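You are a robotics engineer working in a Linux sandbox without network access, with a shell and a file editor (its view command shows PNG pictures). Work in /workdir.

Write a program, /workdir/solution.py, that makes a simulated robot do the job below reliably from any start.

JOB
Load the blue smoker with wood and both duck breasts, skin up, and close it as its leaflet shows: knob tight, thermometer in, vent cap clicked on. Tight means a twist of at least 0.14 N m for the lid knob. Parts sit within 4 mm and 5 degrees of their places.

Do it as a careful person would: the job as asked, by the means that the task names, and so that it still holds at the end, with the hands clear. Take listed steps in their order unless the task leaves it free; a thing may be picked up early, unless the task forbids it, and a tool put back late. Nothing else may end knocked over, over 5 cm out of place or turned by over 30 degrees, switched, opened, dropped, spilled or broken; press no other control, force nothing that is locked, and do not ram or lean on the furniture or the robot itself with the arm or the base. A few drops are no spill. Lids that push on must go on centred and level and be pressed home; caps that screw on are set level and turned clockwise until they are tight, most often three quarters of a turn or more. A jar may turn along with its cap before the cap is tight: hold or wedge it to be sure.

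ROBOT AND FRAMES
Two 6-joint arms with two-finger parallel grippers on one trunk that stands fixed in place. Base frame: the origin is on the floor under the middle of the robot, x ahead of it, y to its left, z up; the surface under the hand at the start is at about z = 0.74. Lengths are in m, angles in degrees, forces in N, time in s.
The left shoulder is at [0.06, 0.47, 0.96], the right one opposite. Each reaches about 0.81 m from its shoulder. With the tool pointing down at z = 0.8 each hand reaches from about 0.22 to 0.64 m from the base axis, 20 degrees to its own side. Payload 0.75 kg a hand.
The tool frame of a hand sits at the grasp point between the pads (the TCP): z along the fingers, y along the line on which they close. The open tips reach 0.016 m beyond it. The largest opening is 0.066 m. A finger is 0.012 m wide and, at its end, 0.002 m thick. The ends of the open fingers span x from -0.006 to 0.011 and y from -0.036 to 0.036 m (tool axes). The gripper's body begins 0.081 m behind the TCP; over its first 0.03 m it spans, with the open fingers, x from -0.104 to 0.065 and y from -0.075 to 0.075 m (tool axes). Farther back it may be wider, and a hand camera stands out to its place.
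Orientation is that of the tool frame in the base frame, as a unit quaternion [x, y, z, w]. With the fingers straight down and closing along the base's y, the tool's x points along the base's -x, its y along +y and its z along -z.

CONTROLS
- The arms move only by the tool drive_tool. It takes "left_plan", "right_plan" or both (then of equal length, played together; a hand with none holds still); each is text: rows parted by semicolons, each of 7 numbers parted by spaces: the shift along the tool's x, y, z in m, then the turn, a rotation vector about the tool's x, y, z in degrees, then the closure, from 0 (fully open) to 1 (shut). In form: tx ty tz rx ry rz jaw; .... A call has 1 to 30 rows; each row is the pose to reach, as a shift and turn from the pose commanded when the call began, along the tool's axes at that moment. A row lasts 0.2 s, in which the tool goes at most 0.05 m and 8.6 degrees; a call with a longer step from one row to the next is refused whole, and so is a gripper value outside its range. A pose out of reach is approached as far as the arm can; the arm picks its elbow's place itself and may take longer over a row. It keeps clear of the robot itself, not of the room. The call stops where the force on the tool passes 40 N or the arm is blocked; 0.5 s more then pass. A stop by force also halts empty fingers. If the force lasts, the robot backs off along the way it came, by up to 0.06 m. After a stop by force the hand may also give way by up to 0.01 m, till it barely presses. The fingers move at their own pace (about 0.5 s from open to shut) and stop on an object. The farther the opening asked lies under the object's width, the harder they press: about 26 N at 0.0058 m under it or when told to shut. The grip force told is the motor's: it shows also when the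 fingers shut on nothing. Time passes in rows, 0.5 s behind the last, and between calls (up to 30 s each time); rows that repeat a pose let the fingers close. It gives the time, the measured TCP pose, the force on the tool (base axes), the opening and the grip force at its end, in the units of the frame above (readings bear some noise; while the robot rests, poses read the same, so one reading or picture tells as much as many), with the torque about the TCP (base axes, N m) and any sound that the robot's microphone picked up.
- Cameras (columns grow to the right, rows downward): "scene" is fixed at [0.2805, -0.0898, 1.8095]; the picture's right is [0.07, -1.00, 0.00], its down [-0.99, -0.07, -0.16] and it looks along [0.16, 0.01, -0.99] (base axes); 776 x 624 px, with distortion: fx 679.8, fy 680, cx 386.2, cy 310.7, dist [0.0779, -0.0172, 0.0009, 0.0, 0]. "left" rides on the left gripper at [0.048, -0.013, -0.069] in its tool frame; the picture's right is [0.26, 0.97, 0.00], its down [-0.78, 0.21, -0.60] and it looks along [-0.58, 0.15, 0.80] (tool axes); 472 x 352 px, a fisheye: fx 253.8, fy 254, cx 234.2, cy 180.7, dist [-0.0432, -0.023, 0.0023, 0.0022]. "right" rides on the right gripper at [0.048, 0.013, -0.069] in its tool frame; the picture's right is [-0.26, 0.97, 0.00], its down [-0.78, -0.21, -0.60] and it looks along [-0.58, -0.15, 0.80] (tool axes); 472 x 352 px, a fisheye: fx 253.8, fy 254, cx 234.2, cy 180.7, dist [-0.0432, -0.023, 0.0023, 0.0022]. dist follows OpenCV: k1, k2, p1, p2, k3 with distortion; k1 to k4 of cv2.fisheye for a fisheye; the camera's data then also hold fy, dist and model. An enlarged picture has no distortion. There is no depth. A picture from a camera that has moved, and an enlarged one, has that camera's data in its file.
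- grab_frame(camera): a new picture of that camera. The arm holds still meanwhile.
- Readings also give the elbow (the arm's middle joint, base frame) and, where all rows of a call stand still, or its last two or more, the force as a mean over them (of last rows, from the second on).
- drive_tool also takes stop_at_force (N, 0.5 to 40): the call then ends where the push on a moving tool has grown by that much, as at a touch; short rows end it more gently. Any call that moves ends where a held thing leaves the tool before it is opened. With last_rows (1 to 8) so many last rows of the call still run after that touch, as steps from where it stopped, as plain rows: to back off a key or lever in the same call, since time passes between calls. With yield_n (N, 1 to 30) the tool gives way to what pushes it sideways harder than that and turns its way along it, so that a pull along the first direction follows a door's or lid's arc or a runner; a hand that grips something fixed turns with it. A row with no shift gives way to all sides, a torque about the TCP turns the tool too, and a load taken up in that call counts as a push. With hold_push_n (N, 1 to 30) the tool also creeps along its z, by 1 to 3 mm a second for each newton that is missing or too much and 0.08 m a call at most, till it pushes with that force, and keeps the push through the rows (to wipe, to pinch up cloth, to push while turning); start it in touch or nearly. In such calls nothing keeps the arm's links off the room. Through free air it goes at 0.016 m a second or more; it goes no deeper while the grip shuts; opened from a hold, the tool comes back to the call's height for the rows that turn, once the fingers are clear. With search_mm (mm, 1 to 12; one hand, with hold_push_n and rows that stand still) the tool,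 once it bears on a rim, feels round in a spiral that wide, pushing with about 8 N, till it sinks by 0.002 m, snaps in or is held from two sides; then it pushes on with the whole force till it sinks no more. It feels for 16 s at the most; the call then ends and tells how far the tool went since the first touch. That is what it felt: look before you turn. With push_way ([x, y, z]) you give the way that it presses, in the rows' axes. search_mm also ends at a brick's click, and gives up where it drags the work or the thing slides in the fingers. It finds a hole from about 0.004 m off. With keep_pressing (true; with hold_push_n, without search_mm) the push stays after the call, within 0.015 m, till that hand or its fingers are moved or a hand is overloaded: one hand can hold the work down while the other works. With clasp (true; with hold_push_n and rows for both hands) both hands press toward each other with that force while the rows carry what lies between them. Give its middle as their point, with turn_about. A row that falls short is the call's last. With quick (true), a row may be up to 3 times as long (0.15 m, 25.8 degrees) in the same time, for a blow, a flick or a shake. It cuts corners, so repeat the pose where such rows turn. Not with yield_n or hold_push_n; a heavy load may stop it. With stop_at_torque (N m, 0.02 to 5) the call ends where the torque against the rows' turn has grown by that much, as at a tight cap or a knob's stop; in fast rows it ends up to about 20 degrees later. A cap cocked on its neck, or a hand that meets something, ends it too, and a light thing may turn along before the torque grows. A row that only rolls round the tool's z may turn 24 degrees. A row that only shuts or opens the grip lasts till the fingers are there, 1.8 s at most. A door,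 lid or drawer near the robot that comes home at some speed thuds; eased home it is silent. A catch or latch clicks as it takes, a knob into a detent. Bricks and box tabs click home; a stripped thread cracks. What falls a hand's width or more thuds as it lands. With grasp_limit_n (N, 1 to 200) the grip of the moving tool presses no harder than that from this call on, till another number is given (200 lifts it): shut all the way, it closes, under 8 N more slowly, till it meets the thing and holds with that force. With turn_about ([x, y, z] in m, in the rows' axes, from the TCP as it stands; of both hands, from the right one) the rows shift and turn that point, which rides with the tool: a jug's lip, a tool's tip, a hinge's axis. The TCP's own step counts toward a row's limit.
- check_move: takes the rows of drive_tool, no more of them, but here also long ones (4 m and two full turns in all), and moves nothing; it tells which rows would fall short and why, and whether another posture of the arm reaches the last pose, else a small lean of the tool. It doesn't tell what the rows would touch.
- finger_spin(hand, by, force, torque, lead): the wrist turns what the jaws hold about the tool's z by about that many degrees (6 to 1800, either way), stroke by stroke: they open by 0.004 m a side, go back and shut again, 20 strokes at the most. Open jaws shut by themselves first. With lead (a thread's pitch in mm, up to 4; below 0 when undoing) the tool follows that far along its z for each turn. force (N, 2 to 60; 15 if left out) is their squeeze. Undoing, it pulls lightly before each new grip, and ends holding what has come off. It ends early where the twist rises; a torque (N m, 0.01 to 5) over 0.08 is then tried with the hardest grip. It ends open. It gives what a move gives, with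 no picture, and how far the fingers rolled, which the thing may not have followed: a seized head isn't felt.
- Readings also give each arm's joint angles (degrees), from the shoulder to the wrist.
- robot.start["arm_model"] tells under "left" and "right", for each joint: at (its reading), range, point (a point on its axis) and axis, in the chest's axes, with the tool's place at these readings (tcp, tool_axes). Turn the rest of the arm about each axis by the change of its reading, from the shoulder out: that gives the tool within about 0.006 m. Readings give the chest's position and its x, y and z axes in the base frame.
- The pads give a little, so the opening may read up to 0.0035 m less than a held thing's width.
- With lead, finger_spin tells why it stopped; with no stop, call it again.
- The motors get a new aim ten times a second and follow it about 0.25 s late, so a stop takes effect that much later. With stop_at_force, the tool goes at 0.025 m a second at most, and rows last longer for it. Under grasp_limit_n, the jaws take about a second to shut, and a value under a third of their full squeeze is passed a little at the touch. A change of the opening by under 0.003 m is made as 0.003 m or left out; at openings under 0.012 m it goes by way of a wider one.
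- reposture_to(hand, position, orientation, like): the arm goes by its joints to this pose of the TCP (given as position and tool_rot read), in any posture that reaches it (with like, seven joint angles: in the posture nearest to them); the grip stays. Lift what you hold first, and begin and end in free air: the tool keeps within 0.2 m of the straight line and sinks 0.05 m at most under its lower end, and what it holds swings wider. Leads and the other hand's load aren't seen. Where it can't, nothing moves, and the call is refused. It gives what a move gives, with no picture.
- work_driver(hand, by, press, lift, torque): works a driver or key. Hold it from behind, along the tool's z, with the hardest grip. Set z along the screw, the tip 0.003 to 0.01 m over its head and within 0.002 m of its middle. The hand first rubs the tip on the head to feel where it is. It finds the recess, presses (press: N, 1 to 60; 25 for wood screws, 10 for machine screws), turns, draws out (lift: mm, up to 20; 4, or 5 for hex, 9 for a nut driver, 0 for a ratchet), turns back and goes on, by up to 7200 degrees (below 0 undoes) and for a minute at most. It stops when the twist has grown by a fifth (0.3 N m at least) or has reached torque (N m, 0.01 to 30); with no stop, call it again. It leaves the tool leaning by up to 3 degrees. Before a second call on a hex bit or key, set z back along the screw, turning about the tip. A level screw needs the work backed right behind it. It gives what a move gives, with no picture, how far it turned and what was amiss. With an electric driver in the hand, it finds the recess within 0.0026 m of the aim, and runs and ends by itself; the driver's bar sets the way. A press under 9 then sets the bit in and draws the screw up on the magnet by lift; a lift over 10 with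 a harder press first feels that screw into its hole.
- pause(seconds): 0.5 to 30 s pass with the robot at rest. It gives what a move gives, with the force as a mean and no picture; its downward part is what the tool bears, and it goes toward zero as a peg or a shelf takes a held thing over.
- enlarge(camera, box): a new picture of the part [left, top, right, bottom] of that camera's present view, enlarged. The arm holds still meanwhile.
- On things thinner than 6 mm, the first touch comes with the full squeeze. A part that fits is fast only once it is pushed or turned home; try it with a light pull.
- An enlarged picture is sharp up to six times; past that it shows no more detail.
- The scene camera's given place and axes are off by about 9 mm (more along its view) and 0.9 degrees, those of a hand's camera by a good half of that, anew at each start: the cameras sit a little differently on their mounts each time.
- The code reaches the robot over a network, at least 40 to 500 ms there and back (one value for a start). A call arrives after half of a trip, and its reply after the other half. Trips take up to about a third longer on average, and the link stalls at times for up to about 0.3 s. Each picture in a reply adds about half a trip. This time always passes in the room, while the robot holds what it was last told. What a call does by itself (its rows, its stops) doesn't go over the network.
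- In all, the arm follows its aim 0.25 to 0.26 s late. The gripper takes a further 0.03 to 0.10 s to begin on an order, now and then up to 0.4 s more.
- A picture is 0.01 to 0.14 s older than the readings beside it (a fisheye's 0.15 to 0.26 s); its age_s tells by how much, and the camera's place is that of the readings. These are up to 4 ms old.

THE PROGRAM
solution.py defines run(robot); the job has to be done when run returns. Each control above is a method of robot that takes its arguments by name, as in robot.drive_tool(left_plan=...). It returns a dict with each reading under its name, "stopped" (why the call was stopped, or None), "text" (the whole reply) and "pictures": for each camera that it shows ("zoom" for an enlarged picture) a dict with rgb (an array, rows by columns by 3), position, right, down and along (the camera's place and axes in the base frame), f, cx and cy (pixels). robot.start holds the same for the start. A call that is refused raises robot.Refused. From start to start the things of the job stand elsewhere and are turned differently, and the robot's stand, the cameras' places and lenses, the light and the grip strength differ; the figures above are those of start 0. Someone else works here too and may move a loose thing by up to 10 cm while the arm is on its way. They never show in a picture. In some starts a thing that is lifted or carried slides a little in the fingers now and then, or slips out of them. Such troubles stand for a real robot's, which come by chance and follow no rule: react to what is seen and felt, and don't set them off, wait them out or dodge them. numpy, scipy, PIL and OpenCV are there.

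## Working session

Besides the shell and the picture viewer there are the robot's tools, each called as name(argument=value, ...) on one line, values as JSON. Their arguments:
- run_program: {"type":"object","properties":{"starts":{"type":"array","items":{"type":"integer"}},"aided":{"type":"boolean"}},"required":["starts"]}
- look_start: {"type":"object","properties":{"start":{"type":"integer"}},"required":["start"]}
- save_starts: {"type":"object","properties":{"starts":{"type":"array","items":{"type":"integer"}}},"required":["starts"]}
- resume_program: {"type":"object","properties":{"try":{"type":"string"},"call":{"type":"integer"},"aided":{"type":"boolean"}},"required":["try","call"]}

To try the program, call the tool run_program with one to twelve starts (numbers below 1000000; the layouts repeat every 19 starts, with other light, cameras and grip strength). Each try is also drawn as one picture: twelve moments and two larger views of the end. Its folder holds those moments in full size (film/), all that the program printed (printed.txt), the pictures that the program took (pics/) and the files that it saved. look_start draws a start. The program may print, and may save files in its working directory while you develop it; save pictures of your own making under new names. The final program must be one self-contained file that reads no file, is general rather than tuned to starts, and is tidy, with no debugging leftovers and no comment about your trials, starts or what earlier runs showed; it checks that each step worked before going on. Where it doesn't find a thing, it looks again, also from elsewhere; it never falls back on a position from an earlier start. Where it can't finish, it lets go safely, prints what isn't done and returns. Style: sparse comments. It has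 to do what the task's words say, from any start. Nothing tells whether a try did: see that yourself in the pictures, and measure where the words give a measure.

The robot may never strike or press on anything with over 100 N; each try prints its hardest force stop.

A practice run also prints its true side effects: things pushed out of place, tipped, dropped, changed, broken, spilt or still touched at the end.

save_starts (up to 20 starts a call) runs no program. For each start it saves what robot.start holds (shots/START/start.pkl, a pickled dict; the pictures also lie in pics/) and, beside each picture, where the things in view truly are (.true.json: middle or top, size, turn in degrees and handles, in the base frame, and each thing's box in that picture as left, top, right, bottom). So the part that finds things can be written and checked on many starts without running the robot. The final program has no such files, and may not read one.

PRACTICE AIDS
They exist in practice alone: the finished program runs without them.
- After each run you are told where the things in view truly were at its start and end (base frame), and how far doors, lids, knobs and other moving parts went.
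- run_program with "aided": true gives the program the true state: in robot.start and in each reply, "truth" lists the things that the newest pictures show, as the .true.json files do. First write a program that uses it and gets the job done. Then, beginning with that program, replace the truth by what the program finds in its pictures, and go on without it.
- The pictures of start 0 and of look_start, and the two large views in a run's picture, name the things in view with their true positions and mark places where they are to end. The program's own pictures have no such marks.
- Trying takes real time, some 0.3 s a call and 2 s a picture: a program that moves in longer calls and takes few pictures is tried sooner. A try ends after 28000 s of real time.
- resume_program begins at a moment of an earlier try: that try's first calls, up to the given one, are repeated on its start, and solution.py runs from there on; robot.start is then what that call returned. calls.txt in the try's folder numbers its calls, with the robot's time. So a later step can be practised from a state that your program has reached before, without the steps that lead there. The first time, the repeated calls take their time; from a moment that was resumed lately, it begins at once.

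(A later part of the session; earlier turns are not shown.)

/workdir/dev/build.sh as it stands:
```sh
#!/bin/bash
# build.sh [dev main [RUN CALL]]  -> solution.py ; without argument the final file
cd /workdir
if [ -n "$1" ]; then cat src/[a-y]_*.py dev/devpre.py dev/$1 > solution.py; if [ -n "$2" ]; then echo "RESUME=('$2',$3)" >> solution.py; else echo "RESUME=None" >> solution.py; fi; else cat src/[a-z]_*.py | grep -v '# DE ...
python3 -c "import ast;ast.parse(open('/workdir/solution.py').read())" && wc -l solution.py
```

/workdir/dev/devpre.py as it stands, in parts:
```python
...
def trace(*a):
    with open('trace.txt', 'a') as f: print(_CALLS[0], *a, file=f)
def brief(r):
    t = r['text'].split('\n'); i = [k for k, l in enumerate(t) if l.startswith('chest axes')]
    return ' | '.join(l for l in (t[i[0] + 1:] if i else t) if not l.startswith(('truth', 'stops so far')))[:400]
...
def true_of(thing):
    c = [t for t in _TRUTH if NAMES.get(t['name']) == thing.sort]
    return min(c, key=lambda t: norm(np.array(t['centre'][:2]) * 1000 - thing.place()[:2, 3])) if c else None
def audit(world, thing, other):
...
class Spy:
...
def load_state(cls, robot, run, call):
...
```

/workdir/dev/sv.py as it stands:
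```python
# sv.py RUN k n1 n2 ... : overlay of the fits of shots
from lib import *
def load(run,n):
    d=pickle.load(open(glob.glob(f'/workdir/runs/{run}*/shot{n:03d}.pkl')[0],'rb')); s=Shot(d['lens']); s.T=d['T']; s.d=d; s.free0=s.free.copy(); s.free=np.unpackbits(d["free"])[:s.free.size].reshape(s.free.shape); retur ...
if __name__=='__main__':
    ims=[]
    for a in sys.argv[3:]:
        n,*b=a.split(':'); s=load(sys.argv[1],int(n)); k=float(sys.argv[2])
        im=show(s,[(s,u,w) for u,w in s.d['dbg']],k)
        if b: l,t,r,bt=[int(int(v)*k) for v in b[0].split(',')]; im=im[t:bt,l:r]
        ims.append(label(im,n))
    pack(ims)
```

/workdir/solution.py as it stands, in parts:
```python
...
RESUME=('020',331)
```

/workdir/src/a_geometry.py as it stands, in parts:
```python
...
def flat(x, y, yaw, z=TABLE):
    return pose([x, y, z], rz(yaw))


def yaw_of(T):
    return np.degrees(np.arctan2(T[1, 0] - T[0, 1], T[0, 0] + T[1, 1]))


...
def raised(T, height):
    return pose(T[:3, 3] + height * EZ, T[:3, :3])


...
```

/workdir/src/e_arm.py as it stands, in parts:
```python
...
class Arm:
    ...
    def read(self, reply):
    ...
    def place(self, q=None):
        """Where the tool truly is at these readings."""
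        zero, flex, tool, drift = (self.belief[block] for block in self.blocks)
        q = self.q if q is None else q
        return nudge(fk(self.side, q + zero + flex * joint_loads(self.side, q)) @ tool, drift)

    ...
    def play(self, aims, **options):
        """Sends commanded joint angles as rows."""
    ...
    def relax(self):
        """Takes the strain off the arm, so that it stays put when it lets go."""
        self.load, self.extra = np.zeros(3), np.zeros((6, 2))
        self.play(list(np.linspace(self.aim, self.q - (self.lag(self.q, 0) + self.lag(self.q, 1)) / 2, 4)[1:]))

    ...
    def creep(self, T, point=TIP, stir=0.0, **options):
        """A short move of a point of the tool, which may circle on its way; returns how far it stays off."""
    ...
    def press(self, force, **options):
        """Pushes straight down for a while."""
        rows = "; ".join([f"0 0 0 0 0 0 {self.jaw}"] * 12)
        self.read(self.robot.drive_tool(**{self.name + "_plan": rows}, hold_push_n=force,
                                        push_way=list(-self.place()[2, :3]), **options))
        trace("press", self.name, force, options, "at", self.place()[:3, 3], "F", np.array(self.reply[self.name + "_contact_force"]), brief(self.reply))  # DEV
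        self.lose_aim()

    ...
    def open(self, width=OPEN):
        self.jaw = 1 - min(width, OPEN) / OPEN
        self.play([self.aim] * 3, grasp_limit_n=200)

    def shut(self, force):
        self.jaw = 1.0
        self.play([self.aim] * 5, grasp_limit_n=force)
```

View /workdir/dev/v.png

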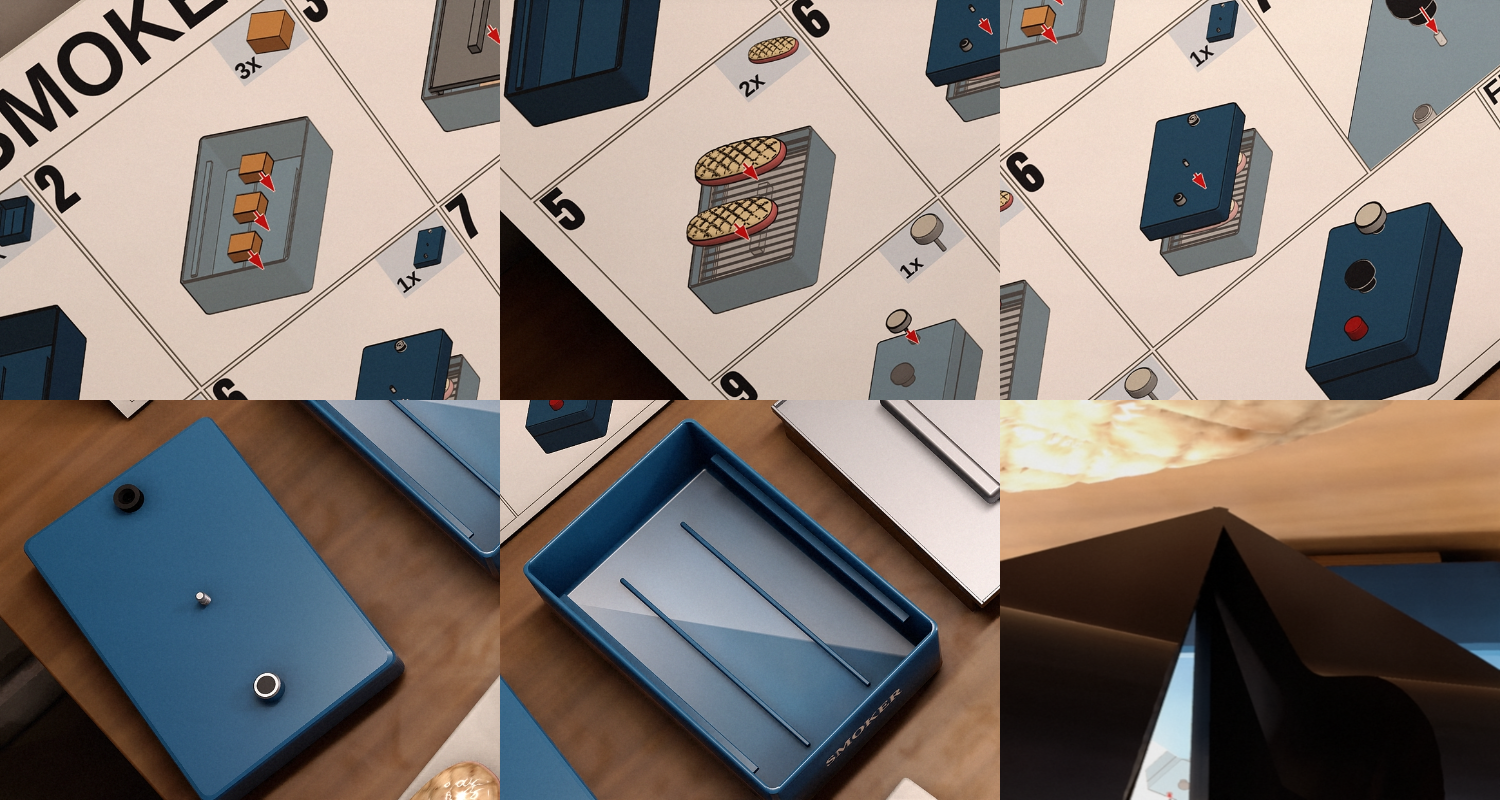

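```bash
cd /workdir; cat > dev/main_k.py <<'E'

def tell(j,*names):
    j.robot.grab_frame(camera='scene'); a=list(_TRUTH); j.robot.grab_frame(camera='right'); _TRUTH[:]=a+list(_TRUTH)
    for n in names: audit(j,j.things[n],j.things['lid'])
def run(robot):
    robot=Spy(robot); j=_JOB[0]=load_state(Job,robot,*RESUME)
    knob,lid=j.things['knob'],j.things['lid']; arm=knob.parent
    goal=flat(0,0,yaw_of(inv(lid.place())@knob.place()),40)
    aim=lambda h=0: raised(lid.place()@goal@inv(j.belief['knob']),h)
    foot=j.belief['knob'][:3,3]
    for h in (13,10,7,4):
        miss=arm.creep(aim(h),foot,learn=False); trace('lowered',h,miss); tell(j,'knob')
        if miss[2]<-3: break
    arm.press(8,search_mm=4); trace('rel',(inv(lid.place())@knob.place())[:3,3]); tell(j,'knob')
    for k in range(3):
        r=robot.finger_spin(hand='right',by=720,force=15,torque=0.22,lead=1); arm.read(r); trace('SPIN',brief(r),arm.q,arm.width, r['right_torque']); print(r['text'][:1500] if k==0 else '')
        tell(j,'knob')
E
dev/build.sh main_k.py 021 558
```

```text
1643 solution.py
```

resume_program(try="021_start3", call=558, aided=true)

```text
start 3: the program ran to its end; ended at 917 s after 24 calls; force stops 1, the hardest at 40 N; side effects: sm knob is still touched; picture: runs/022_start3/film.png
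truly, at the start (base frame, m): smoker pan middle [0.587, 0.066, 0.771], turned -88.0 degrees; cherry wood block middle [0.383, -0.21, 0.748], turned -95.0 degrees; cherry wood block middle [0.33, -0.076, 0.748], turned -69.0 degrees; cherry wood block middle [0.439, -0.209, 0.748], turned 155.0 degrees; drip guard middle [0.583, -0.099, 0.758], turned -91.0 degrees; wire smoker grid middle [0.599, -0.25, 0.755], turned -88.0 degrees; cured duck breast middle [0.394, 0.267, 0.761], turned -85.0 degrees; cured duck breast middle [0.412, 0.125, 0.761], turned -81.0 degrees; smoker lid middle [0.591, 0.262, 0.766], turned -96.0 degrees; lid thermometer middle [0.441, -0.072, 0.772], turned -107.0 degrees; lid knob middle [0.294, -0.327, 0.754], turned 175.0 degrees; vent cap middle [0.429, -0.11, 0.788], turned 73.0 degrees; thermometer stand middle [0.436, -0.089, 0.76], turned -107.0 degrees; smoked duck chunk middle [0.449, -0.374, 0.762], turned 99.0 degrees; smoked duck chunk middle [0.523, -0.374, 0.762], turned 90.0 degrees; narrow meat board middle [0.403, 0.196, 0.744], turned -83.0 degrees
truly, at the end (base frame, m): smoker pan middle [0.324, -0.033, 0.771], turned -91.0 degrees; drip guard middle [0.323, -0.031, 0.762], turned -91.0 degrees; cured duck breast middle [0.373, -0.034, 0.803], turned -91.0 degrees; cured duck breast middle [0.276, -0.032, 0.803], turned -91.0 degrees; smoker lid middle [0.325, -0.034, 0.821], turned -91.0 degrees; lid thermometer middle [0.303, -0.167, 0.772], turned -91.0 degrees; lid knob middle [0.325, -0.034, 0.853], turned 80.0 degrees; thermometer stand middle [0.303, -0.185, 0.76], turned -91.0 degrees; narrow meat board middle [0.403, 0.196, 0.744], turned -83.0 degrees; smoked duck chunk middle [0.449, -0.374, 0.762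], turned 99.0 degrees; smoked duck chunk middle [0.523, -0.374, 0.762], turned 90.0 degrees; smoked duck chunk middle [0.486, -0.426, 0.762], turned -81.0 degrees; smoked duck chunk middle [0.597, -0.374, 0.762], turned -102.0 degrees; narrow walnut board middle [0.56, -0.4, 0.745], turned -90.0 degrees
clock: 857.4
left_position: [0.0405, 0.2027, 1.0274]
left_tool_rot: [0.68, 0.732, -0.026, -0.022]
left_contact_force: [0.2, 0.7, 0.2]
left_torque: [-0.01, -0.01, 0.0]
left_gripper_width: 0.013
left_grip_force: 0.1
left_joint angles: [91.3, -17.1, 0.0, 114.3, 3.9, 82.4, 5.0]
left_elbow: [0.0609, 0.501, 1.264]
right_position: [0.3263, -0.0403, 0.8686]
right_tool_rot: [0.864, 0.499, -0.068, -0.012]
right_contact_force: [6.9, 13.6, 3.6]
right_torque: [-0.35, 0.0, 0.06]
right_gripper_width: 0.0346
right_grip_force: 13.5
right_joint angles: [56.4, 40.2, 0.0, 66.1, 4.7, 80.0, 175.2]
right_elbow: [0.1921, -0.2711, 1.1508]
chest position: [-0.0002, -0.0001, 0.96]
chest axes: [[1.0, 0.0, 0.0], [0.0, 1.0, 0.0], [0.0, 0.0, 1.0]]
stops so far: 1, the hardest at 40 N
fingers rolled: 53.0
strokes: 4
stopped: the arm has no room for the strokes
```

```bash
cd /workdir; cut -c1-420 runs/022_start3/trace.txt; cat runs/022_start3/calls.txt | tail -26
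```

```text
559 play right 3 dev [ 0.   0.2  0.4 -0.  -0.1  0.2] F [-0.9 -1.2  3.7] w 34.6 {} 
559   miss [ 0.4  0.3 -0.5  0.1 -0.  -0. ] q [-0.   0.   0.   0.  -0.2 -0. ] way [1 0 0 1 1 1]
559 lowered 13 [-0.4 -0.4  0.4  0.  -0.   0. ]
561   AUDIT knob vs lid err [ 2.5 -1.6 -2.4] yaw 1.9 tilt est 0.3 true 0 true rel [-2. -2. 55.] yaw -137.0
562 play right 2 dev [ 0.   0.1  0.5 -0.  -0.4  0.2] F [ 0.1 -0.3  4.1] w 34.6 {} 
562   miss [ 0.1  0.4  0.1  0.2 -0.1 -0. ] q [ 0.  -0.1  0.1 -0.  -0.2  0. ] way [1 0 0 1 1 1]
562 lowered 10 [-0.2 -0.4 -0.2  0.1 -0.1 -0. ]
564   AUDIT knob vs lid err [ 2.3 -1.6 -1.8] yaw 1.9 tilt est 0.3 true 1 true rel [-2. -2. 52.] yaw -137.0
565 play right 3 dev [-0.   0.1  0.5 -0.2 -0.1  0.2] F [-2.7 -5.7  4.6] w 34.6 {} 
565   miss [ 1.6  0.1  1.1  0.2 -0.3 -0. ] q [-0.1 -0.1 -0.  -0.2 -0.1 -0. ] way [1 0 0 1 1 1]
565 lowered 7 [-1.8 -0.2 -1.2  0.1  0.1  0. ]
567   AUDIT knob vs lid err [ 1.9 -0.8 -1.8] yaw 1.9 tilt est 0.2 true 1 true rel [-1. -0. 50.] yaw -137.0
568 play right 4 dev [-0.3  0.4  0.3  0.1 -0.1 -0.3] F [ -9.8 -15.2   0.7] w 34.6 {} 
568   miss [ 1.1 -0.3 -1.7 -0.   0.2  0.2] q [-0.2  0.3 -0.1  0.1 -0.  -0.4] way [0 0 0 0 1 1]
568 lowered 4 [-1.1  0.4  1.6  0.5 -0.5 -0.2]
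570   AUDIT knob vs lid err [ 1.3 -0.3 -2.6] yaw 2.2 tilt est 0.8 true 0 true rel [ 0.  0. 45.] yaw -137.0
571 press right 8 {'search_mm': 4} at [327.2 -29.7 867.7] F [ 6.7 10.1  5.3] stopped in row 12 (right hand): the force on the tool passed its limit at 40 N (the readings are from after the stop); the commanded pose is now the measured one
571 rel [ 0.   0.1 40.9]
573   AUDIT knob vs lid err [ 0.7  0.6 -3.1] yaw 3.2 tilt est 3.5 true 0 true rel [ 0.  0. 44.] yaw -138.0
574 SPIN fingers rolled: 53.0 | strokes: 4 | stopped: the arm has no room for the strokes [ 56.4  40.2  66.1   4.7  80.  175.2] 34.6 [-0.35, 0.0, 0.06]
576   AUDIT knob vs lid err [ 0.8 -0.8 -3.9] yaw -17.9 tilt est 3.8 true 0 true rel [ 0.  0. 44.] yaw 172.0
577 SPIN fingers rolled: 3.0 | strokes: 3 | stopped: the arm has no room for the strokes [ 56.2  40.1  67.2   5.3  79.3 175.4] 33.8 [-0.33, -0.19, 0.06]
579   AUDIT knob vs lid err [-0.7 -3.  -7.9] yaw -17.4 tilt est 4.2 true 0 true rel [ 0.  0. 44.] yaw 171.0
580 SPIN fingers rolled: 3.0 | strokes: 3 | stopped: the arm has no room for the strokes [ 55.9  40.   68.3   5.9  78.3 175.5] 32.0 [-0.44, -0.04, 0.06]
582   AUDIT knob vs lid err [ -2.1  -4.8 -12.7] yaw -18.0 tilt est 4.5 true 0 true rel [ 0.  0. 44.] yaw 171.0
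557 806.8 s drive_tool
558 806.9 s grab_frame
559 808.3 s drive_tool
560 808.5 s grab_frame
561 808.7 s grab_frame
562 809.8 s drive_tool
563 810.0 s grab_frame
564 810.2 s grab_frame
565 811.6 s drive_tool
566 811.7 s grab_frame
567 812.0 s grab_frame
568 813.6 s drive_tool
569 813.7 s grab_frame
570 814.0 s grab_frame
571 826.5 s drive_tool
572 826.6 s grab_frame
573 826.9 s grab_frame
574 857.4 s finger_spin
575 857.5 s grab_frame
576 857.8 s grab_frame
577 887.2 s finger_spin
578 887.3 s grab_frame
579 887.5 s grab_frame
580 916.0 s finger_spin
581 916.2 s grab_frame
582 916.4 s grab_frame
```

```bash
cd /workdir; cat > dev/main_k.py <<'E'

def tell(j,*names):
    j.robot.grab_frame(camera='scene'); a=list(_TRUTH); j.robot.grab_frame(camera='right'); _TRUTH[:]=a+list(_TRUTH)
    for n in names: audit(j,j.things[n],j.things['lid'])
def roll(arm,angle,step=20,**o):
    n=int(abs(angle)/step+.999); d=np.zeros(6); d[5]=angle/n
    try: arm.play([arm.aim+d*(k+1) for k in range(n)],**o)
    except Stopped as e: trace('STOP',e)
    trace('roll',arm.q,arm.reply['right_torque'],arm.place()[:3,3])
def run(robot):
    robot=Spy(robot); j=_JOB[0]=load_state(Job,robot,*RESUME)
    knob,lid=j.things['knob'],j.things['lid']; arm=knob.parent
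    goal=flat(0,0,yaw_of(inv(lid.place())@knob.place()),40)
    aim=lambda h=0: raised(lid.place()@goal@inv(j.belief['knob']),h)
    foot=j.belief['knob'][:3,3]
    for h in (13,10,7,4,1,-2,-5):
        miss=arm.creep(aim(h),foot,learn=False); trace('lowered',h,miss)
        if miss[2]<-3: break
    tell(j,'knob')
    arm.relax()
    for k in range(6):
        arm.open(48); roll(arm,-140-arm.q[5]); arm.shut(200)
        for m in range(3):
            roll(arm,95,10,stop_at_torque=0.15); tell(j,'knob')
            if arm.reply['stopped']: return
E
dev/build.sh main_k.py 021 558
```

```text
1651 solution.py
```

resume_program(try="021_start3", call=558, aided=true)

```text
start 3: the program ran to its end; ended at 912 s after 78 calls; force stops 0; side effects: none; picture: runs/023_start3/film.png
truly, at the start (base frame, m): smoker pan middle [0.587, 0.066, 0.771], turned -88.0 degrees; cherry wood block middle [0.383, -0.21, 0.748], turned -95.0 degrees; cherry wood block middle [0.33, -0.076, 0.748], turned -69.0 degrees; cherry wood block middle [0.439, -0.209, 0.748], turned 155.0 degrees; drip guard middle [0.583, -0.099, 0.758], turned -91.0 degrees; wire smoker grid middle [0.599, -0.25, 0.755], turned -88.0 degrees; cured duck breast middle [0.394, 0.267, 0.761], turned -85.0 degrees; cured duck breast middle [0.412, 0.125, 0.761], turned -81.0 degrees; smoker lid middle [0.591, 0.262, 0.766], turned -96.0 degrees; lid thermometer middle [0.441, -0.072, 0.772], turned -107.0 degrees; lid knob middle [0.294, -0.327, 0.754], turned 175.0 degrees; vent cap middle [0.429, -0.11, 0.788], turned 73.0 degrees; thermometer stand middle [0.436, -0.089, 0.76], turned -107.0 degrees; smoked duck chunk middle [0.449, -0.374, 0.762], turned 99.0 degrees; smoked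 duck chunk middle [0.523, -0.374, 0.762], turned 90.0 degrees; narrow meat board middle [0.403, 0.196, 0.744], turned -83.0 degrees
truly, at the end (base frame, m): smoker pan middle [0.324, -0.033, 0.771], turned -91.0 degrees; smoker lid middle [0.325, -0.034, 0.821], turned -91.0 degrees; lid thermometer middle [0.303, -0.167, 0.772], turned -91.0 degrees; lid knob middle [0.274, -0.015, 0.849], turned -1.0 degrees; thermometer stand middle [0.303, -0.185, 0.76], turned -91.0 degrees; narrow meat board middle [0.403, 0.196, 0.744], turned -83.0 degrees; smoked duck chunk middle [0.449, -0.374, 0.762], turned 99.0 degrees; smoked duck chunk middle [0.523, -0.374, 0.762], turned 90.0 degrees; smoked duck chunk middle [0.486, -0.426, 0.762], turned -81.0 degrees
```

```bash
cd /workdir; cut -c1-320 runs/023_start3/trace.txt | grep -v '  miss'
```

```text
559 play right 3 dev [ 0.   0.2  0.4 -0.  -0.2  0.2] F [0. 2. 4.] w 34.6 {} 
559 lowered 13 [-0.4 -0.9  0.1 -0.1  0.  -0. ]
560 play right 4 dev [ 0.   0.2  0.4 -0.  -0.1  0.2] F [ -7.7 -10.1   1.8] w 34.6 {} 
560 lowered 10 [ 0.2  0.2 -0.   0.3 -0.2  0. ]
561 play right 4 dev [ 0.  -0.   0.2 -0.   0.5  0.2] F [ -7.6 -11.7   4.7] w 34.6 {} 
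561 lowered 7 [ 0.1  0.1 -3.   0.4 -0.3  0. ]
563   AUDIT knob vs lid err [ 2.1 -1.  -2. ] yaw 1.9 tilt est 0.6 true 1 true rel [-1. -2. 52.] yaw -137.0
564 play right 3 dev [-0.1  1.6  0.3  0.1  0.1 -0.1] F [-1.8 -1.4 -1.8] w 34.6 {} 
565 play right 3 dev [-0.1  1.5  0.3  0.2  0.1 -0.1] F [ 1.5  2.8 -0.8] w 48.2 {'grasp_limit_n': 200} 
566 play right 13 dev [-0.1  1.5  0.5  0.  -0.1  0.1] F [-0.1  0.4 -2.8] w 48.2 {} 
566 roll [  56.9   37.1   69.7    3.6   76.7 -139.8] [0.0, -0.01, -0.04] [327.  -33.2 877.1]
567 play right 5 dev [-0.1  1.5  0.4  0.   0.   0.1] F [ 3.8  4.  -0.2] w 0.0 {'grasp_limit_n': 200} 
568 play right 10 dev [-0.   1.5  0.1 -0.1  0.2 -0.6] F [5.1 6.1 0.9] w 0.0 {'stop_at_torque': 0.15} 
568 roll [ 57.   37.1  69.3   3.4  76.9 -45.5] [-0.28, 0.19, 0.03] [326.8 -33.2 879.2]
570   AUDIT knob vs lid err [ 51.6 -19.5  12.3] yaw -74.3 tilt est 1.6 true 180 true rel [-18.1 -51.3  40. ] yaw 90.0
571 play right 10 dev [-0.1  1.5  0.1  0.1  0.  -0.5] F [ 1.8  4.3 -0.5] w 0.0 {'stop_at_torque': 0.15} 
571 roll [57.  37.1 69.3  3.7 76.8 49.6] [0.01, -0.09, 0.04] [325.7 -31.8 878.9]
573   AUDIT knob vs lid err [ 51.  -19.1  12. ] yaw 10.5 tilt est 1.2 true 180 true rel [-18.1 -51.3  40. ] yaw 90.0
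574 play right 10 dev [-0.   1.5  0.2  0.1  0.  -0.6] F [ 3.8  5.2 -0.7] w 0.0 {'stop_at_torque': 0.15} 
574 roll [ 57.   37.1  69.4   3.6  76.8 144.5] [-0.07, 0.0, 0.06] [326.3 -31.5 878.7]
576   AUDIT knob vs lid err [ 50.6 -19.4  11.9] yaw -84.3 tilt est 0.5 true 180 true rel [-18.1 -51.3  40. ] yaw 90.0
577 play right 3 dev [-0.   1.4  0.2 -0.1  0.  -0.1] F [1.3 2.1 0. ] w 47.9 {'grasp_limit_n': 200} 
578 play right 15 dev [-0.1  1.4  0.3  0.  -0.1  0.2] F [6.2 7.5 1.2] w 47.9 {} 
578 roll [  56.9   37.    69.5    3.5   76.7 -139.8] [-0.13, 0.13, -0.01] [327.4 -32.5 878.9]
579 play right 5 dev [-0.1  1.4  0.3  0.  -0.  -0.1] F [ 0.5  2.  -1.4] w 0.0 {'grasp_limit_n': 200} 
580 play right 10 dev [-0.1  1.4  0.4 -0.1 -0.2 -0.5] F [ 2.4  1.7 -1.1] w 0.0 {'stop_at_torque': 0.15} 
580 roll [ 57.   37.   69.5   3.4  76.6 -45.4] [-0.04, -0.07, 0.03] [327.1 -33.2 878.8]
582   AUDIT knob vs lid err [ 51.9 -19.5  11.9] yaw -74.4 tilt est 1.4 true 180 true rel [-18.1 -51.3  40. ] yaw 90.0
583 play right 10 dev [-0.   1.3  0.4  0.1  0.1 -0.6] F [ 2.   2.9 -0.2] w 0.0 {'stop_at_torque': 0.15} 
583 roll [57.  37.  69.5  3.6 76.9 49.5] [-0.22, 0.19, 0.06] [325. -33. 879.]
585   AUDIT knob vs lid err [ 50.4 -20.4  12.2] yaw 10.7 tilt est 1.3 true 180 true rel [-18.1 -51.3  40. ] yaw 90.0
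586 play right 10 dev [-0.   1.3  0.2 -0.  -0.  -0.5] F [5.3 8.3 1.6] w 0.0 {'stop_at_torque': 0.15} 
586 roll [ 57.   36.9  69.4   3.5  76.8 144.6] [-0.31, 0.15, 0.04] [326.6 -31.3 880. ]
588   AUDIT knob vs lid err [ 51.  -19.1  13.1] yaw -84.4 tilt est 0.3 true 180 true rel [-18.1 -51.3  40. ] yaw 90.0
589 play right 3 dev [-0.1  1.3  0.2  0.1 -0.1 -0.3] F [ 2.1  3.4 -0.7] w 47.5 {'grasp_limit_n': 200} 
590 play right 15 dev [-0.1  1.3  0.4 -0.   0.1  0.6] F [-3.3 -5.5 -3.5] w 47.5 {} 
590 roll [  57.    36.9   69.5    3.5   76.8 -139.1] [0.3, -0.12, -0.07] [327.1 -32.9 879.6]
591 play right 5 dev [-0.1  1.3  0.4 -0.  -0.1  0.1] F [5.2 6.8 1.2] w 0.0 {'grasp_limit_n': 200} 
592 play right 10 dev [-0.1  1.3  0.5  0.   0.  -0.3] F [4.4 7.4 0.6] w 0.0 {'stop_at_torque': 0.15} 
592 roll [ 57.   36.9  69.6   3.5  76.8 -45.1] [-0.27, 0.16, 0.04] [326.3 -33.8 879.4]
594   AUDIT knob vs lid err [ 51.1 -20.2  12.5] yaw -74.8 tilt est 1.6 true 180 true rel [-18.1 -51.3  40. ] yaw 90.0
595 play right 10 dev [-0.   1.2  0.2  0.1  0.3 -0.7] F [-2.  -2.9 -0.2] w 0.0 {'stop_at_torque': 0.15} 
595 roll [57.  36.8 69.4  3.6 77.1 49.5] [-0.04, -0.05, 0.08] [325.1 -32.7 880.8]
597   AUDIT knob vs lid err [ 50.5 -20.1  13.9] yaw 10.6 tilt est 1.2 true 180 true rel [-18.1 -51.3  40. ] yaw 90.0
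598 play right 10 dev [-0.1  1.2  0.3  0.1  0.1 -0.6] F [3.7 5.9 1.4] w 0.0 {'stop_at_torque': 0.15} 
598 roll [ 57.   36.9  69.4   3.6  76.9 144.7] [-0.14, 0.0, 0.09] [326.3 -31.6 880.6]
600   AUDIT knob vs lid err [ 50.6 -19.4  13.7] yaw -84.5 tilt est 0.4 true 180 true rel [-18.1 -51.3  40. ] yaw 90.0
601 play right 3 dev [-0.1  1.2  0.3  0.1  0.1  0. ] F [ 1.9  3.4 -0.3] w 47.5 {'grasp_limit_n': 200} 
602 play right 15 dev [-0.1  1.2  0.3 -0.1 -0.   0.6] F [1.  1.  0.8] w 47.5 {} 
602 roll [  57.    36.8   69.5    3.4   76.8 -139.4] [-0.19, 0.22, -0.01] [327.8 -32.4 880.6]
603 play right 5 dev [-0.1  1.2  0.3 -0.1 -0.   0.1] F [2.1 3.8 0.5] w 0.0 {'grasp_limit_n': 200} 
604 play right 10 dev [-0.   1.2  0.3 -0.1  0.  -0.2] F [-0.2 -1.4 -0.4] w 0.0 {'stop_at_torque': 0.15} 
604 roll [ 57.   36.8  69.5   3.4  76.8 -45.2] [0.04, -0.01, 0.02] [326.9 -33.2 880.6]
606   AUDIT knob vs lid err [ 51.7 -19.5  13.7] yaw -74.6 tilt est 1.4 true 180 true rel [-18.1 -51.3  40. ] yaw 90.0
607 play right 10 dev [ 0.   1.2  0.2 -0.   0.2 -0.6] F [1.8 3.4 1.3] w 0.0 {'stop_at_torque': 0.15} 
607 roll [57.  36.8 69.4  3.5 77.  49.4] [-0.15, 0.15, 0.03] [325.4 -32.1 881.3]
609   AUDIT knob vs lid err [ 50.8 -19.4  14.4] yaw 10.8 tilt est 1.0 true 180 true rel [-18.1 -51.3  40. ] yaw 90.0
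610 play right 10 dev [-0.   1.2  0.2 -0.   0.1 -0.8] F [4.3 5.7 1.9] w 0.0 {'stop_at_torque': 0.15} 
610 roll [ 57.   36.8  69.4   3.5  76.9 144.2] [-0.35, 0.15, 0.07] [326.3 -31.4 881. ]
612   AUDIT knob vs lid err [ 50.6 -19.2  14.1] yaw -84.0 tilt est 0.3 true 180 true rel [-18.1 -51.3  40. ] yaw 90.0
613 play right 3 dev [-0.   1.2  0.2 -0.2  0.1 -0.3] F [-2.5 -4.6 -1.1] w 47.9 {'grasp_limit_n': 200} 
614 play right 15 dev [-0.   1.2  0.5 -0.1 -0.2  0.6] F [-0.1  0.3 -2.5] w 47.9 {} 
614 roll [  57.    36.8   69.7    3.5   76.6 -139.2] [0.15, -0.09, -0.03] [327.2 -32.6 879.9]
615 play right 5 dev [-0.   1.2  0.5 -0.1 -0.2 -0. ] F [-0.4  0.8 -1.3] w 0.0 {'grasp_limit_n': 200} 
616 play right 10 dev [-0.   1.2  0.5  0.   0.1 -0.6] F [-2.4 -2.7 -1.1] w 0.0 {'stop_at_torque': 0.15} 
616 roll [ 57.   36.8  69.6   3.5  76.8 -45.4] [0.02, -0.08, 0.05] [326.1 -33.7 880.3]
618   AUDIT knob vs lid err [ 50.9 -20.1  13.4] yaw -74.5 tilt est 1.5 true 180 true rel [-18.1 -51.3  40. ] yaw 90.0
619 play right 10 dev [-0.   1.2  0.3 -0.   0.2 -0.3] F [-5.  -8.1 -2.6] w 0.0 {'stop_at_torque': 0.15} 
619 roll [57.  36.8 69.4  3.5 77.  50. ] [0.17, -0.16, 0.01] [325.4 -32.7 881.4]
621   AUDIT knob vs lid err [ 50.8 -20.1  14.5] yaw 10.2 tilt est 1.1 true 180 true rel [-18.1 -51.3  40. ] yaw 90.0
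622 play right 10 dev [-0.1  1.2  0.4 -0.  -0.  -0.4] F [-3.7 -6.9 -1.6] w 0.0 {'stop_at_torque': 0.15} 
622 roll [ 57.   36.8  69.5   3.5  76.8 144.9] [0.15, -0.13, 0.04] [326.6 -31.8 880.7]
624   AUDIT knob vs lid err [ 50.9 -19.7  13.8] yaw -84.7 tilt est 0.3 true 180 true rel [-18.1 -51.3  40. ] yaw 90.0
625 play right 3 dev [-0.1  1.2  0.3  0.1 -0.  -0.2] F [-1.4 -1.3 -0.1] w 47.9 {'grasp_limit_n': 200} 
626 play right 15 dev [-0.1  1.1  0.5 -0.1 -0.   0.9] F [-5.  -6.9 -2. ] w 47.9 {} 
626 roll [  56.9   36.7   69.7    3.4   76.7 -138.9] [0.32, -0.15, -0.05] [327.6 -33.1 880.4]
627 play right 5 dev [-0.1  1.1  0.5 -0.1  0.   0.1] F [ 0.4  0.4 -0.8] w 0.0 {'grasp_limit_n': 200} 
628 play right 10 dev [-0.1  1.1  0.5  0.   0.  -0.4] F [-3.  -3.7 -0.9] w 0.0 {'stop_at_torque': 0.15} 
628 roll [ 56.9  36.7  69.7   3.6  76.8 -45.2] [-0.11, -0.01, 0.06] [326.2 -33.9 880.3]
630   AUDIT knob vs lid err [ 51.  -20.3  13.4] yaw -74.7 tilt est 1.5 true 180 true rel [-18.1 -51.3  40. ] yaw 90.0
631 play right 10 dev [-0.   1.1  0.3 -0.1  0.1 -0.5] F [-6.8 -9.6 -1.8] w 0.0 {'stop_at_torque': 0.15} 
631 roll [57.  36.7 69.5  3.5 76.8 49.7] [0.25, -0.23, 0.04] [325.9 -32.5 881.2]
633   AUDIT knob vs lid err [ 51.3 -19.8  14.3] yaw 10.5 tilt est 1.0 true 180 true rel [-18.1 -51.3  40. ] yaw 90.0
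634 play right 10 dev [-0.   1.1  0.3 -0.  -0.  -0.7] F [6.5 9.7 2.4] w 0.0 {'stop_at_torque': 0.15} 
634 roll [ 57.   36.8  69.4   3.5  76.7 144.5] [-0.37, 0.14, 0.06] [326.8 -31.2 881.3]
636   AUDIT knob vs lid err [ 51.2 -19.1  14.4] yaw -84.3 tilt est 0.1 true 180 true rel [-18.1 -51.3  40. ] yaw 90.0
```

```bash
cd /workdir; python3 - <<'E'
s=open('dev/main_k.py').read()
s=s.replace("""    tell(j,'knob')
    arm.relax()
""","""    tell(j,'knob')
    arm.press(6,search_mm=4); trace('rel',(inv(lid.place())@knob.place())[:3,3]); tell(j,'knob')
    if true_of(knob)['centre'][2]>.856: return
""").replace("for k in range(6)","for k in range(7)").replace("for m in range(3)","for m in range(2)").replace("roll(arm,95,10","roll(arm,140,10")
s=s.replace("for h in (13,10,7,4,1,-2,-5)","for h in (13,10,7)")
open('dev/main_k.py','w').write(s)
E
dev/build.sh main_k.py 021 558
```

```text
1652 solution.py
```

resume_program(try="021_start3", call=558, aided=true)

```text
start 3: the program ran to its end; ended at 906 s after 59 calls; force stops 0; side effects: sm knob is still touched; picture: runs/024_start3/film.png
truly, at the start (base frame, m): smoker pan middle [0.587, 0.066, 0.771], turned -88.0 degrees; cherry wood block middle [0.383, -0.21, 0.748], turned -95.0 degrees; cherry wood block middle [0.33, -0.076, 0.748], turned -69.0 degrees; cherry wood block middle [0.439, -0.209, 0.748], turned 155.0 degrees; drip guard middle [0.583, -0.099, 0.758], turned -91.0 degrees; wire smoker grid middle [0.599, -0.25, 0.755], turned -88.0 degrees; cured duck breast middle [0.394, 0.267, 0.761], turned -85.0 degrees; cured duck breast middle [0.412, 0.125, 0.761], turned -81.0 degrees; smoker lid middle [0.591, 0.262, 0.766], turned -96.0 degrees; lid thermometer middle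 [0.441, -0.072, 0.772], turned -107.0 degrees; lid knob middle [0.294, -0.327, 0.754], turned 175.0 degrees; vent cap middle [0.429, -0.11, 0.788], turned 73.0 degrees; thermometer stand middle [0.436, -0.089, 0.76], turned -107.0 degrees; smoked duck chunk middle [0.449, -0.374, 0.762], turned 99.0 degrees; smoked duck chunk middle [0.523, -0.374, 0.762], turned 90.0 degrees; narrow meat board middle [0.403, 0.196, 0.744], turned -83.0 degrees
truly, at the end (base frame, m): smoker pan middle [0.324, -0.034, 0.771], turned -91.0 degrees; smoker lid middle [0.323, -0.034, 0.821], turned -91.0 degrees; lid thermometer middle [0.303, -0.167, 0.772], turned -91.0 degrees; lid knob middle [0.323, -0.034, 0.849], turned 78.0 degrees; thermometer stand middle [0.303, -0.185, 0.76], turned -91.0 degrees; narrow meat board middle [0.403, 0.196, 0.744], turned -83.0 degrees; smoked duck chunk middle [0.449, -0.374, 0.762], turned 99.0 degrees; smoked duck chunk middle [0.523, -0.374, 0.762], turned 90.0 degrees; smoked duck chunk middle [0.486, -0.426, 0.762], turned -81.0 degrees; smoked duck chunk middle [0.597, -0.374, 0.762], turned -102.0 degrees
```

```bash
cd /workdir; cut -c1-320 runs/024_start3/trace.txt | grep -vE '  miss|play'
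```

```text
559 lowered 13 [-0.4 -0.9  0.1 -0.1  0.  -0. ]
560 lowered 10 [ 0.2  0.2 -0.   0.3 -0.2  0. ]
561 lowered 7 [ 0.1  0.2 -3.   0.4 -0.3  0. ]
563   AUDIT knob vs lid err [ 2.1 -1.1 -2. ] yaw 1.9 tilt est 0.6 true 1 true rel [-1. -2. 52.] yaw -137.0
564 press right 6 {'search_mm': 4} at [326.7 -32.3 868.8] F [6.1 9.8 1.9] stopped in row 12 (right hand): it sank and bears again, or is held from two sides; the commanded pose is now the measured one
564 rel [ 0.8  0.7 41.9]
566   AUDIT knob vs lid err [ 0.8 -1.  -2.1] yaw 2.1 tilt est 0.7 true 0 true rel [ 0.  0. 44.] yaw -137.0
568 roll [  56.9   36.7   72.     3.4   73.7 -139.3] [-0.02, 0.13, -0.03] [327.6 -34.2 868.9]
570 roll [56.9 36.8 71.9  3.5 73.7 -0.7] [0.19, -0.09, 0.06] [325.7 -34.2 868.9]
572   AUDIT knob vs lid err [ 0.2 -1.7 -2. ] yaw 65.8 tilt est 0.8 true 0 true rel [ 0.  0. 44.] yaw 85.0
573 roll [ 57.1  36.8  71.8   3.5  73.7 139.6] [-0.16, 0.1, 0.06] [325.3 -32.1 869. ]
575   AUDIT knob vs lid err [-1.1 -0.7 -0.9] yaw 65.7 tilt est 0.5 true 0 true rel [ 0.  0. 43.] yaw -55.0
577 roll [  56.9   36.8   71.8    3.5   73.9 -139.3] [0.28, -0.22, -0.03] [326.7 -34.1 868.9]
579 roll [57.  36.8 71.8  3.5 73.6 -0.5] [-0.24, 0.13, 0.07] [325.4 -33.6 868.6]
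581   AUDIT knob vs lid err [-0.1 -1.  -1.3] yaw -15.3 tilt est 0.8 true 0 true rel [ 0.  0. 43.] yaw 166.0
582 roll [ 57.   36.8  71.9   3.5  73.6 139.6] [-0.1, -0.02, 0.02] [325.9 -32.5 868.6]
584   AUDIT knob vs lid err [-0.6 -1.2 -1.3] yaw -15.4 tilt est 0.5 true 0 true rel [ 0.  0. 43.] yaw 26.0
586 roll [  57.    36.8   71.9    3.3   74.  -139. ] [0.28, -0.21, -0.04] [326.6 -34.9 868.7]
588 roll [57.  36.8 71.8  3.6 73.7 -0.2] [-0.14, 0.27, 0.1] [325.4 -33.6 868.8]
590   AUDIT knob vs lid err [-0.2 -1.  -1.1] yaw 83.3 tilt est 0.9 true 0 true rel [ 0.  0. 43.] yaw -113.0
591 roll [ 57.   36.8  72.    3.5  73.4 139.9] [-0.28, -0.13, 0.07] [326.2 -32.7 867.8]
593   AUDIT knob vs lid err [-0.2 -1.3 -1. ] yaw 83.2 tilt est 0.6 true 0 true rel [ 0.  0. 42.] yaw 107.0
595 roll [  57.    36.8   72.     3.4   73.8 -139. ] [0.01, 0.06, -0.03] [326.4 -34.5 868.2]
597 roll [57.  36.9 71.9  3.5 73.5 -0.4] [-0.37, 0.35, 0.13] [325.6 -33.7 868. ]
599   AUDIT knob vs lid err [ 0.  -1.1 -0.8] yaw 1.5 tilt est 0.8 true 0 true rel [ 0.  0. 42.] yaw -31.0
600 roll [ 57.   36.8  71.9   3.4  73.7 139.6] [0.38, -0.25, 0.01] [326.  -33.3 868.4]
602   AUDIT knob vs lid err [-0.5 -2.   0.5] yaw 1.6 tilt est 0.4 true 0 true rel [ 0.  0. 41.] yaw -171.0
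604 roll [  57.    36.8   71.9    3.4   73.7 -139.3] [0.23, -0.19, -0.01] [326.7 -34.  868.3]
606 roll [57.  36.8 71.9  3.5 73.7 -0.3] [0.21, -0.06, 0.06] [325.2 -34.2 868.3]
608   AUDIT knob vs lid err [-0.3 -1.6  0.4] yaw -78.5 tilt est 0.9 true 0 true rel [ 0.  0. 41.] yaw 49.0
609 roll [ 57.   36.9  71.9   3.5  73.6 139.7] [0.08, -0.14, 0.07] [325.9 -32.9 867.9]
611   AUDIT knob vs lid err [-0.5 -1.6  0. ] yaw -78.5 tilt est 0.4 true 0 true rel [ 0.  0. 41.] yaw -91.0
613 roll [  56.9   36.9   71.9    3.4   73.8 -139.2] [-0.21, 0.25, -0.02] [327.  -34.5 867.9]
615 STOP the right arm stopped: stopped in row 11 (right hand): the torque grew by the amount asked; the commanded pose is now the measured one
615 roll [ 57.   36.9  71.9   3.5  73.7 -38.7] [-0.22, 0.03, -0.26] [325.6 -34.5 867.9]
617   AUDIT knob vs lid err [-0.4 -1.7  1. ] yaw 19.8 tilt est 0.9 true 0 true rel [ 0.  0. 40.] yaw 169.0
```

```bash
cd /workdir/dev; cat crops.py; cat ba.py; python3 sv.py 021 3 74:170,110,330,270 75:170,110,330,290 76:150,110,330,290 77:150,110,330,290 79:150,110,330,290
```

```text
# crops.py RUN size name:n,n,n ... : crops round a thing, with the believed model drawn (suffix - : no overlay)
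from sv import *
def crop(s,name,size,overlay=True,T=None,kind=None,pad=14):
    sort,U,_=s.d['state'][name]; T=U if T is None else T; kind=kind or KINDS[sort]
    u=s.project(apply(T,kind.wire)); lo=np.maximum(0,u.min(0)-pad*(1 if s.fisheye else 3)).astype(int); hi=np.minimum(s.size,u.max(0)+pad*(1 if s.fisheye else 3)).astype(int)
    k=size/(hi-lo).max(); im=(255*(s.lens['rgb'][lo[1]:hi[1],lo[0]:hi[0],::-1]/255)**.8).astype('u1'); im=cv2.resize(im,None,fx=k,fy=k,interpolation=cv2.INTER_CUBIC if k>1 else cv2.INTER_AREA)
    if overlay:
        for x in (s.project(apply(T,visible_edges(kind,T,s.T[:3,3],[])[:,:3]))-lo+.5)*k-.5: cv2.circle(im,(int(x[0]*8),int(x[1]*8)),7,(0,255,0),-1,cv2.LINE_AA,3)
    return im
if __name__=='__main__':
    ims=[]
    for a in sys.argv[3:]:
        name,ns=a.split(':')
        for n in ns.split(','): ims.append(label(crop(load(sys.argv[1],int(n.rstrip('-'))),name.replace('_',' '),int(sys.argv[2]),n[-1]!='-'),n))
    pack(ims)
# shape refinement: adjust(make_kind, p0, sd0, views) ; views = [(shot, T, others, pose_sd)]
from crops import *
from scipy.spatial import cKDTree
def model_px(s,kind,T,others):
    e=visible_edges(kind,T,s.T[:3,3],others); P=apply(T,e[:,:3]); u=s.project(P)
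    t=unit(s.project(P+.1*e[:,3:6]@T[:3,:3].T)-u); n=np.c_[-t[:,1],t[:,0]]
    n*=np.sign(((s.project(P+.1*e[:,6:9]@T[:3,:3].T)-u)*n).sum(1))[:,None]
    return e,u,n
def measure(s,kind,T,others,reach):
    e,u,n=model_px(s,kind,T,others); mm=s.lens['f']/norm(T[:3,3]-s.T[:3,3]); pitch=.5; half=int(max(reach*mm,2)/pitch)+1
    off=np.arange(-half-2,half+3)*pitch; L=u[:,None]+n[:,None]*off[:,None]
    pr=sample(s.tones,L); sl=pr[:,4:]-pr[:,:-4]; cue=e[:,None,9:12]; fr=sample(s.free,L,cv2.INTER_NEAREST); size=norm(sl,axis=2)
    r=np.where(cue.any(2),np.maximum((sl*cue).sum(2),0)+.15*size,size)*fr[:,4:]*fr[:,:-4]
    k=np.clip((r*np.exp(-(off[2:-2]/(half*pitch))**2)).argmax(1),1,2*half-1); i=np.arange(len(u))
    for _ in range(2): k=np.clip(k+(r[i,k+1]>r[i,k])-1*(r[i,k-1]>r[i,k]),1,2*half-1)
    a,b,c=(r[i,k+d] for d in(-1,0,1)); sh=(k-half+np.clip((c-a)/(4*b-2*a-2*c+1e-6),-1,1))*pitch
    w=e[:,12]*b**2/(b**2+.04**2)*(b>=a)*(b>=c); ok=w>.05
    return (u+n*sh[:,None])[ok],n[ok],w[ok],u[ok],max(.7,.25*mm),e[:,12][fr[:,half+2]>0].sum()
def resid(s,kind,T,others,m):
    e,u,n=model_px(s,kind,T,others); _,j=cKDTree(np.c_[u,n*6]).query(np.c_[m[3],m[1]*6])
    return ((m[0]-u[j])*n[j]).sum(1)/m[4]
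def adjust(make,p,sd,views,reaches=(2,1.5,1,1,.8,.8),verbose=True):
    p0=np.array(p,float); p=p0.copy(); sd=np.array(sd,float); Z=[np.zeros(6) for v in views]; n=len(p)
    for reach in reaches:
        kind=make(p); ks=[make(p+np.eye(n)[i]*.02*min(1,sd[i])) for i in range(n)]; A=np.diag(1/sd**2); b=(p0-p)/sd**2; back=[]; shares=[]
        for (s,T0,others,psd),z in zip(views,Z):
            T=nudge(T0,z); m=measure(s,kind,T,others,reach)
            if len(m[0])<10: back.append(None); shares.append(0); continue
            r=resid(s,kind,T,others,m); w=m[2]/(1+(r/(2*reach))**2)**2/4; shares.append((m[2]*(abs(r)<1.7)).sum()/m[5])
            Jp=np.array([tame((resid(s,k,T,others,m)-r)/(.02*min(1,sd[i])),12/min(1,sd[i]*2)) for i,k in enumerate(ks)]).T
            Jz=np.array([tame((resid(s,kind,nudge(T,d*.02),others,m)-r)/.02,15) for d in np.eye(6)]).T
            C=inv(Jz.T@(Jz*w[:,None])+np.diag(1/np.square(psd))); B=Jp.T@(Jz*w[:,None]); g=-Jz.T@(w*r)-z/np.square(psd)
            A+=Jp.T@(Jp*w[:,None])-B@C@B.T; b+=-Jp.T@(w*r)-B@C@g; back.append((C,B,g))
        d=np.linalg.solve(A,b); p+=d
        for z,x in zip(Z,back):
            if x: z+=x[0]@(x[2]-x[1].T@d)
        if verbose>1: print(p,np.mean(shares))
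    if verbose: print('p',p,'\nsd',np.sqrt(np.diag(inv(A))),'\nshares',np.array(shares))
    return p,[nudge(v[1],z) for v,z in zip(views,Z)]
def view(run,n,name,psd=(1.5,1.5,1.5,.5,.5,2),truth_yaw=False):
    s=load(run,n); sort,T,_=s.d['state'][name]
    others=[(KINDS[v[0]],v[1]) for k,v in s.d['state'].items() if k!=name and norm(v[1][:3,3]-T[:3,3])<300 and norm(v[1][:2,3]-[400,0])>1e-6]
    if truth_yaw:
        t=min([t for t in s.d['truth'] if NAMES.get(t['name'])==sort],key=lambda t:norm(tpose(t)[:2,3]-T[:2,3])); T=flat(*T[:2,3],t['yaw'],T[2,3]); psd=list(psd[:5])+[.4]
    s.name=name; return s,T,others,np.array(psd,float)
def sheet(views,Ts,kind,size=240): pack([crop(v[0],v[0].name,size,True,T,kind) for v,T in zip(views,Ts)])
def tame(v,m): return np.where(abs(v)>m,0,v)
np.set_printoptions(precision=2,suppress=True,linewidth=200)
def shots_with(run,name,least=.35,far=330,test=None):
    out=[]
    for f in sorted(glob.glob(f'/workdir/runs/{run}*/shot*.pkl')):
        n=int(f[-7:-4]); v=view(run,n,name); s,T=v[0],v[1]
        if norm(T[:2,3]-[400,0])<1e-6 or (s.fisheye and norm(T[:3,3]-s.T[:3,3])>far) or (not s.fisheye and s.lens['f']<1200) or (test and not test(s,n)): continue
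        k=KINDS[name.split()[0]]; e=visible_edges(k,T,s.T[:3,3],v[2])
        if len(e) and sample(s.free,np.r_[s.project(apply(T,e[:,:3])),[[0,0]]][None],cv2.INTER_NEAREST).sum()/len(visible_edges(k,T,s.T[:3,3],[]))>least: out.append(v)
    return out
def unmask(v):
    s=v[0]
    if s.fisheye:
        s.free=s.free0.copy(); q,w,P=min(s.d['arms'],key=lambda a:norm(a[2][:3,3]-s.T[:3,3]))
        for f in finger_solids(w): s.hide(P,f,1.2)
    return v
```

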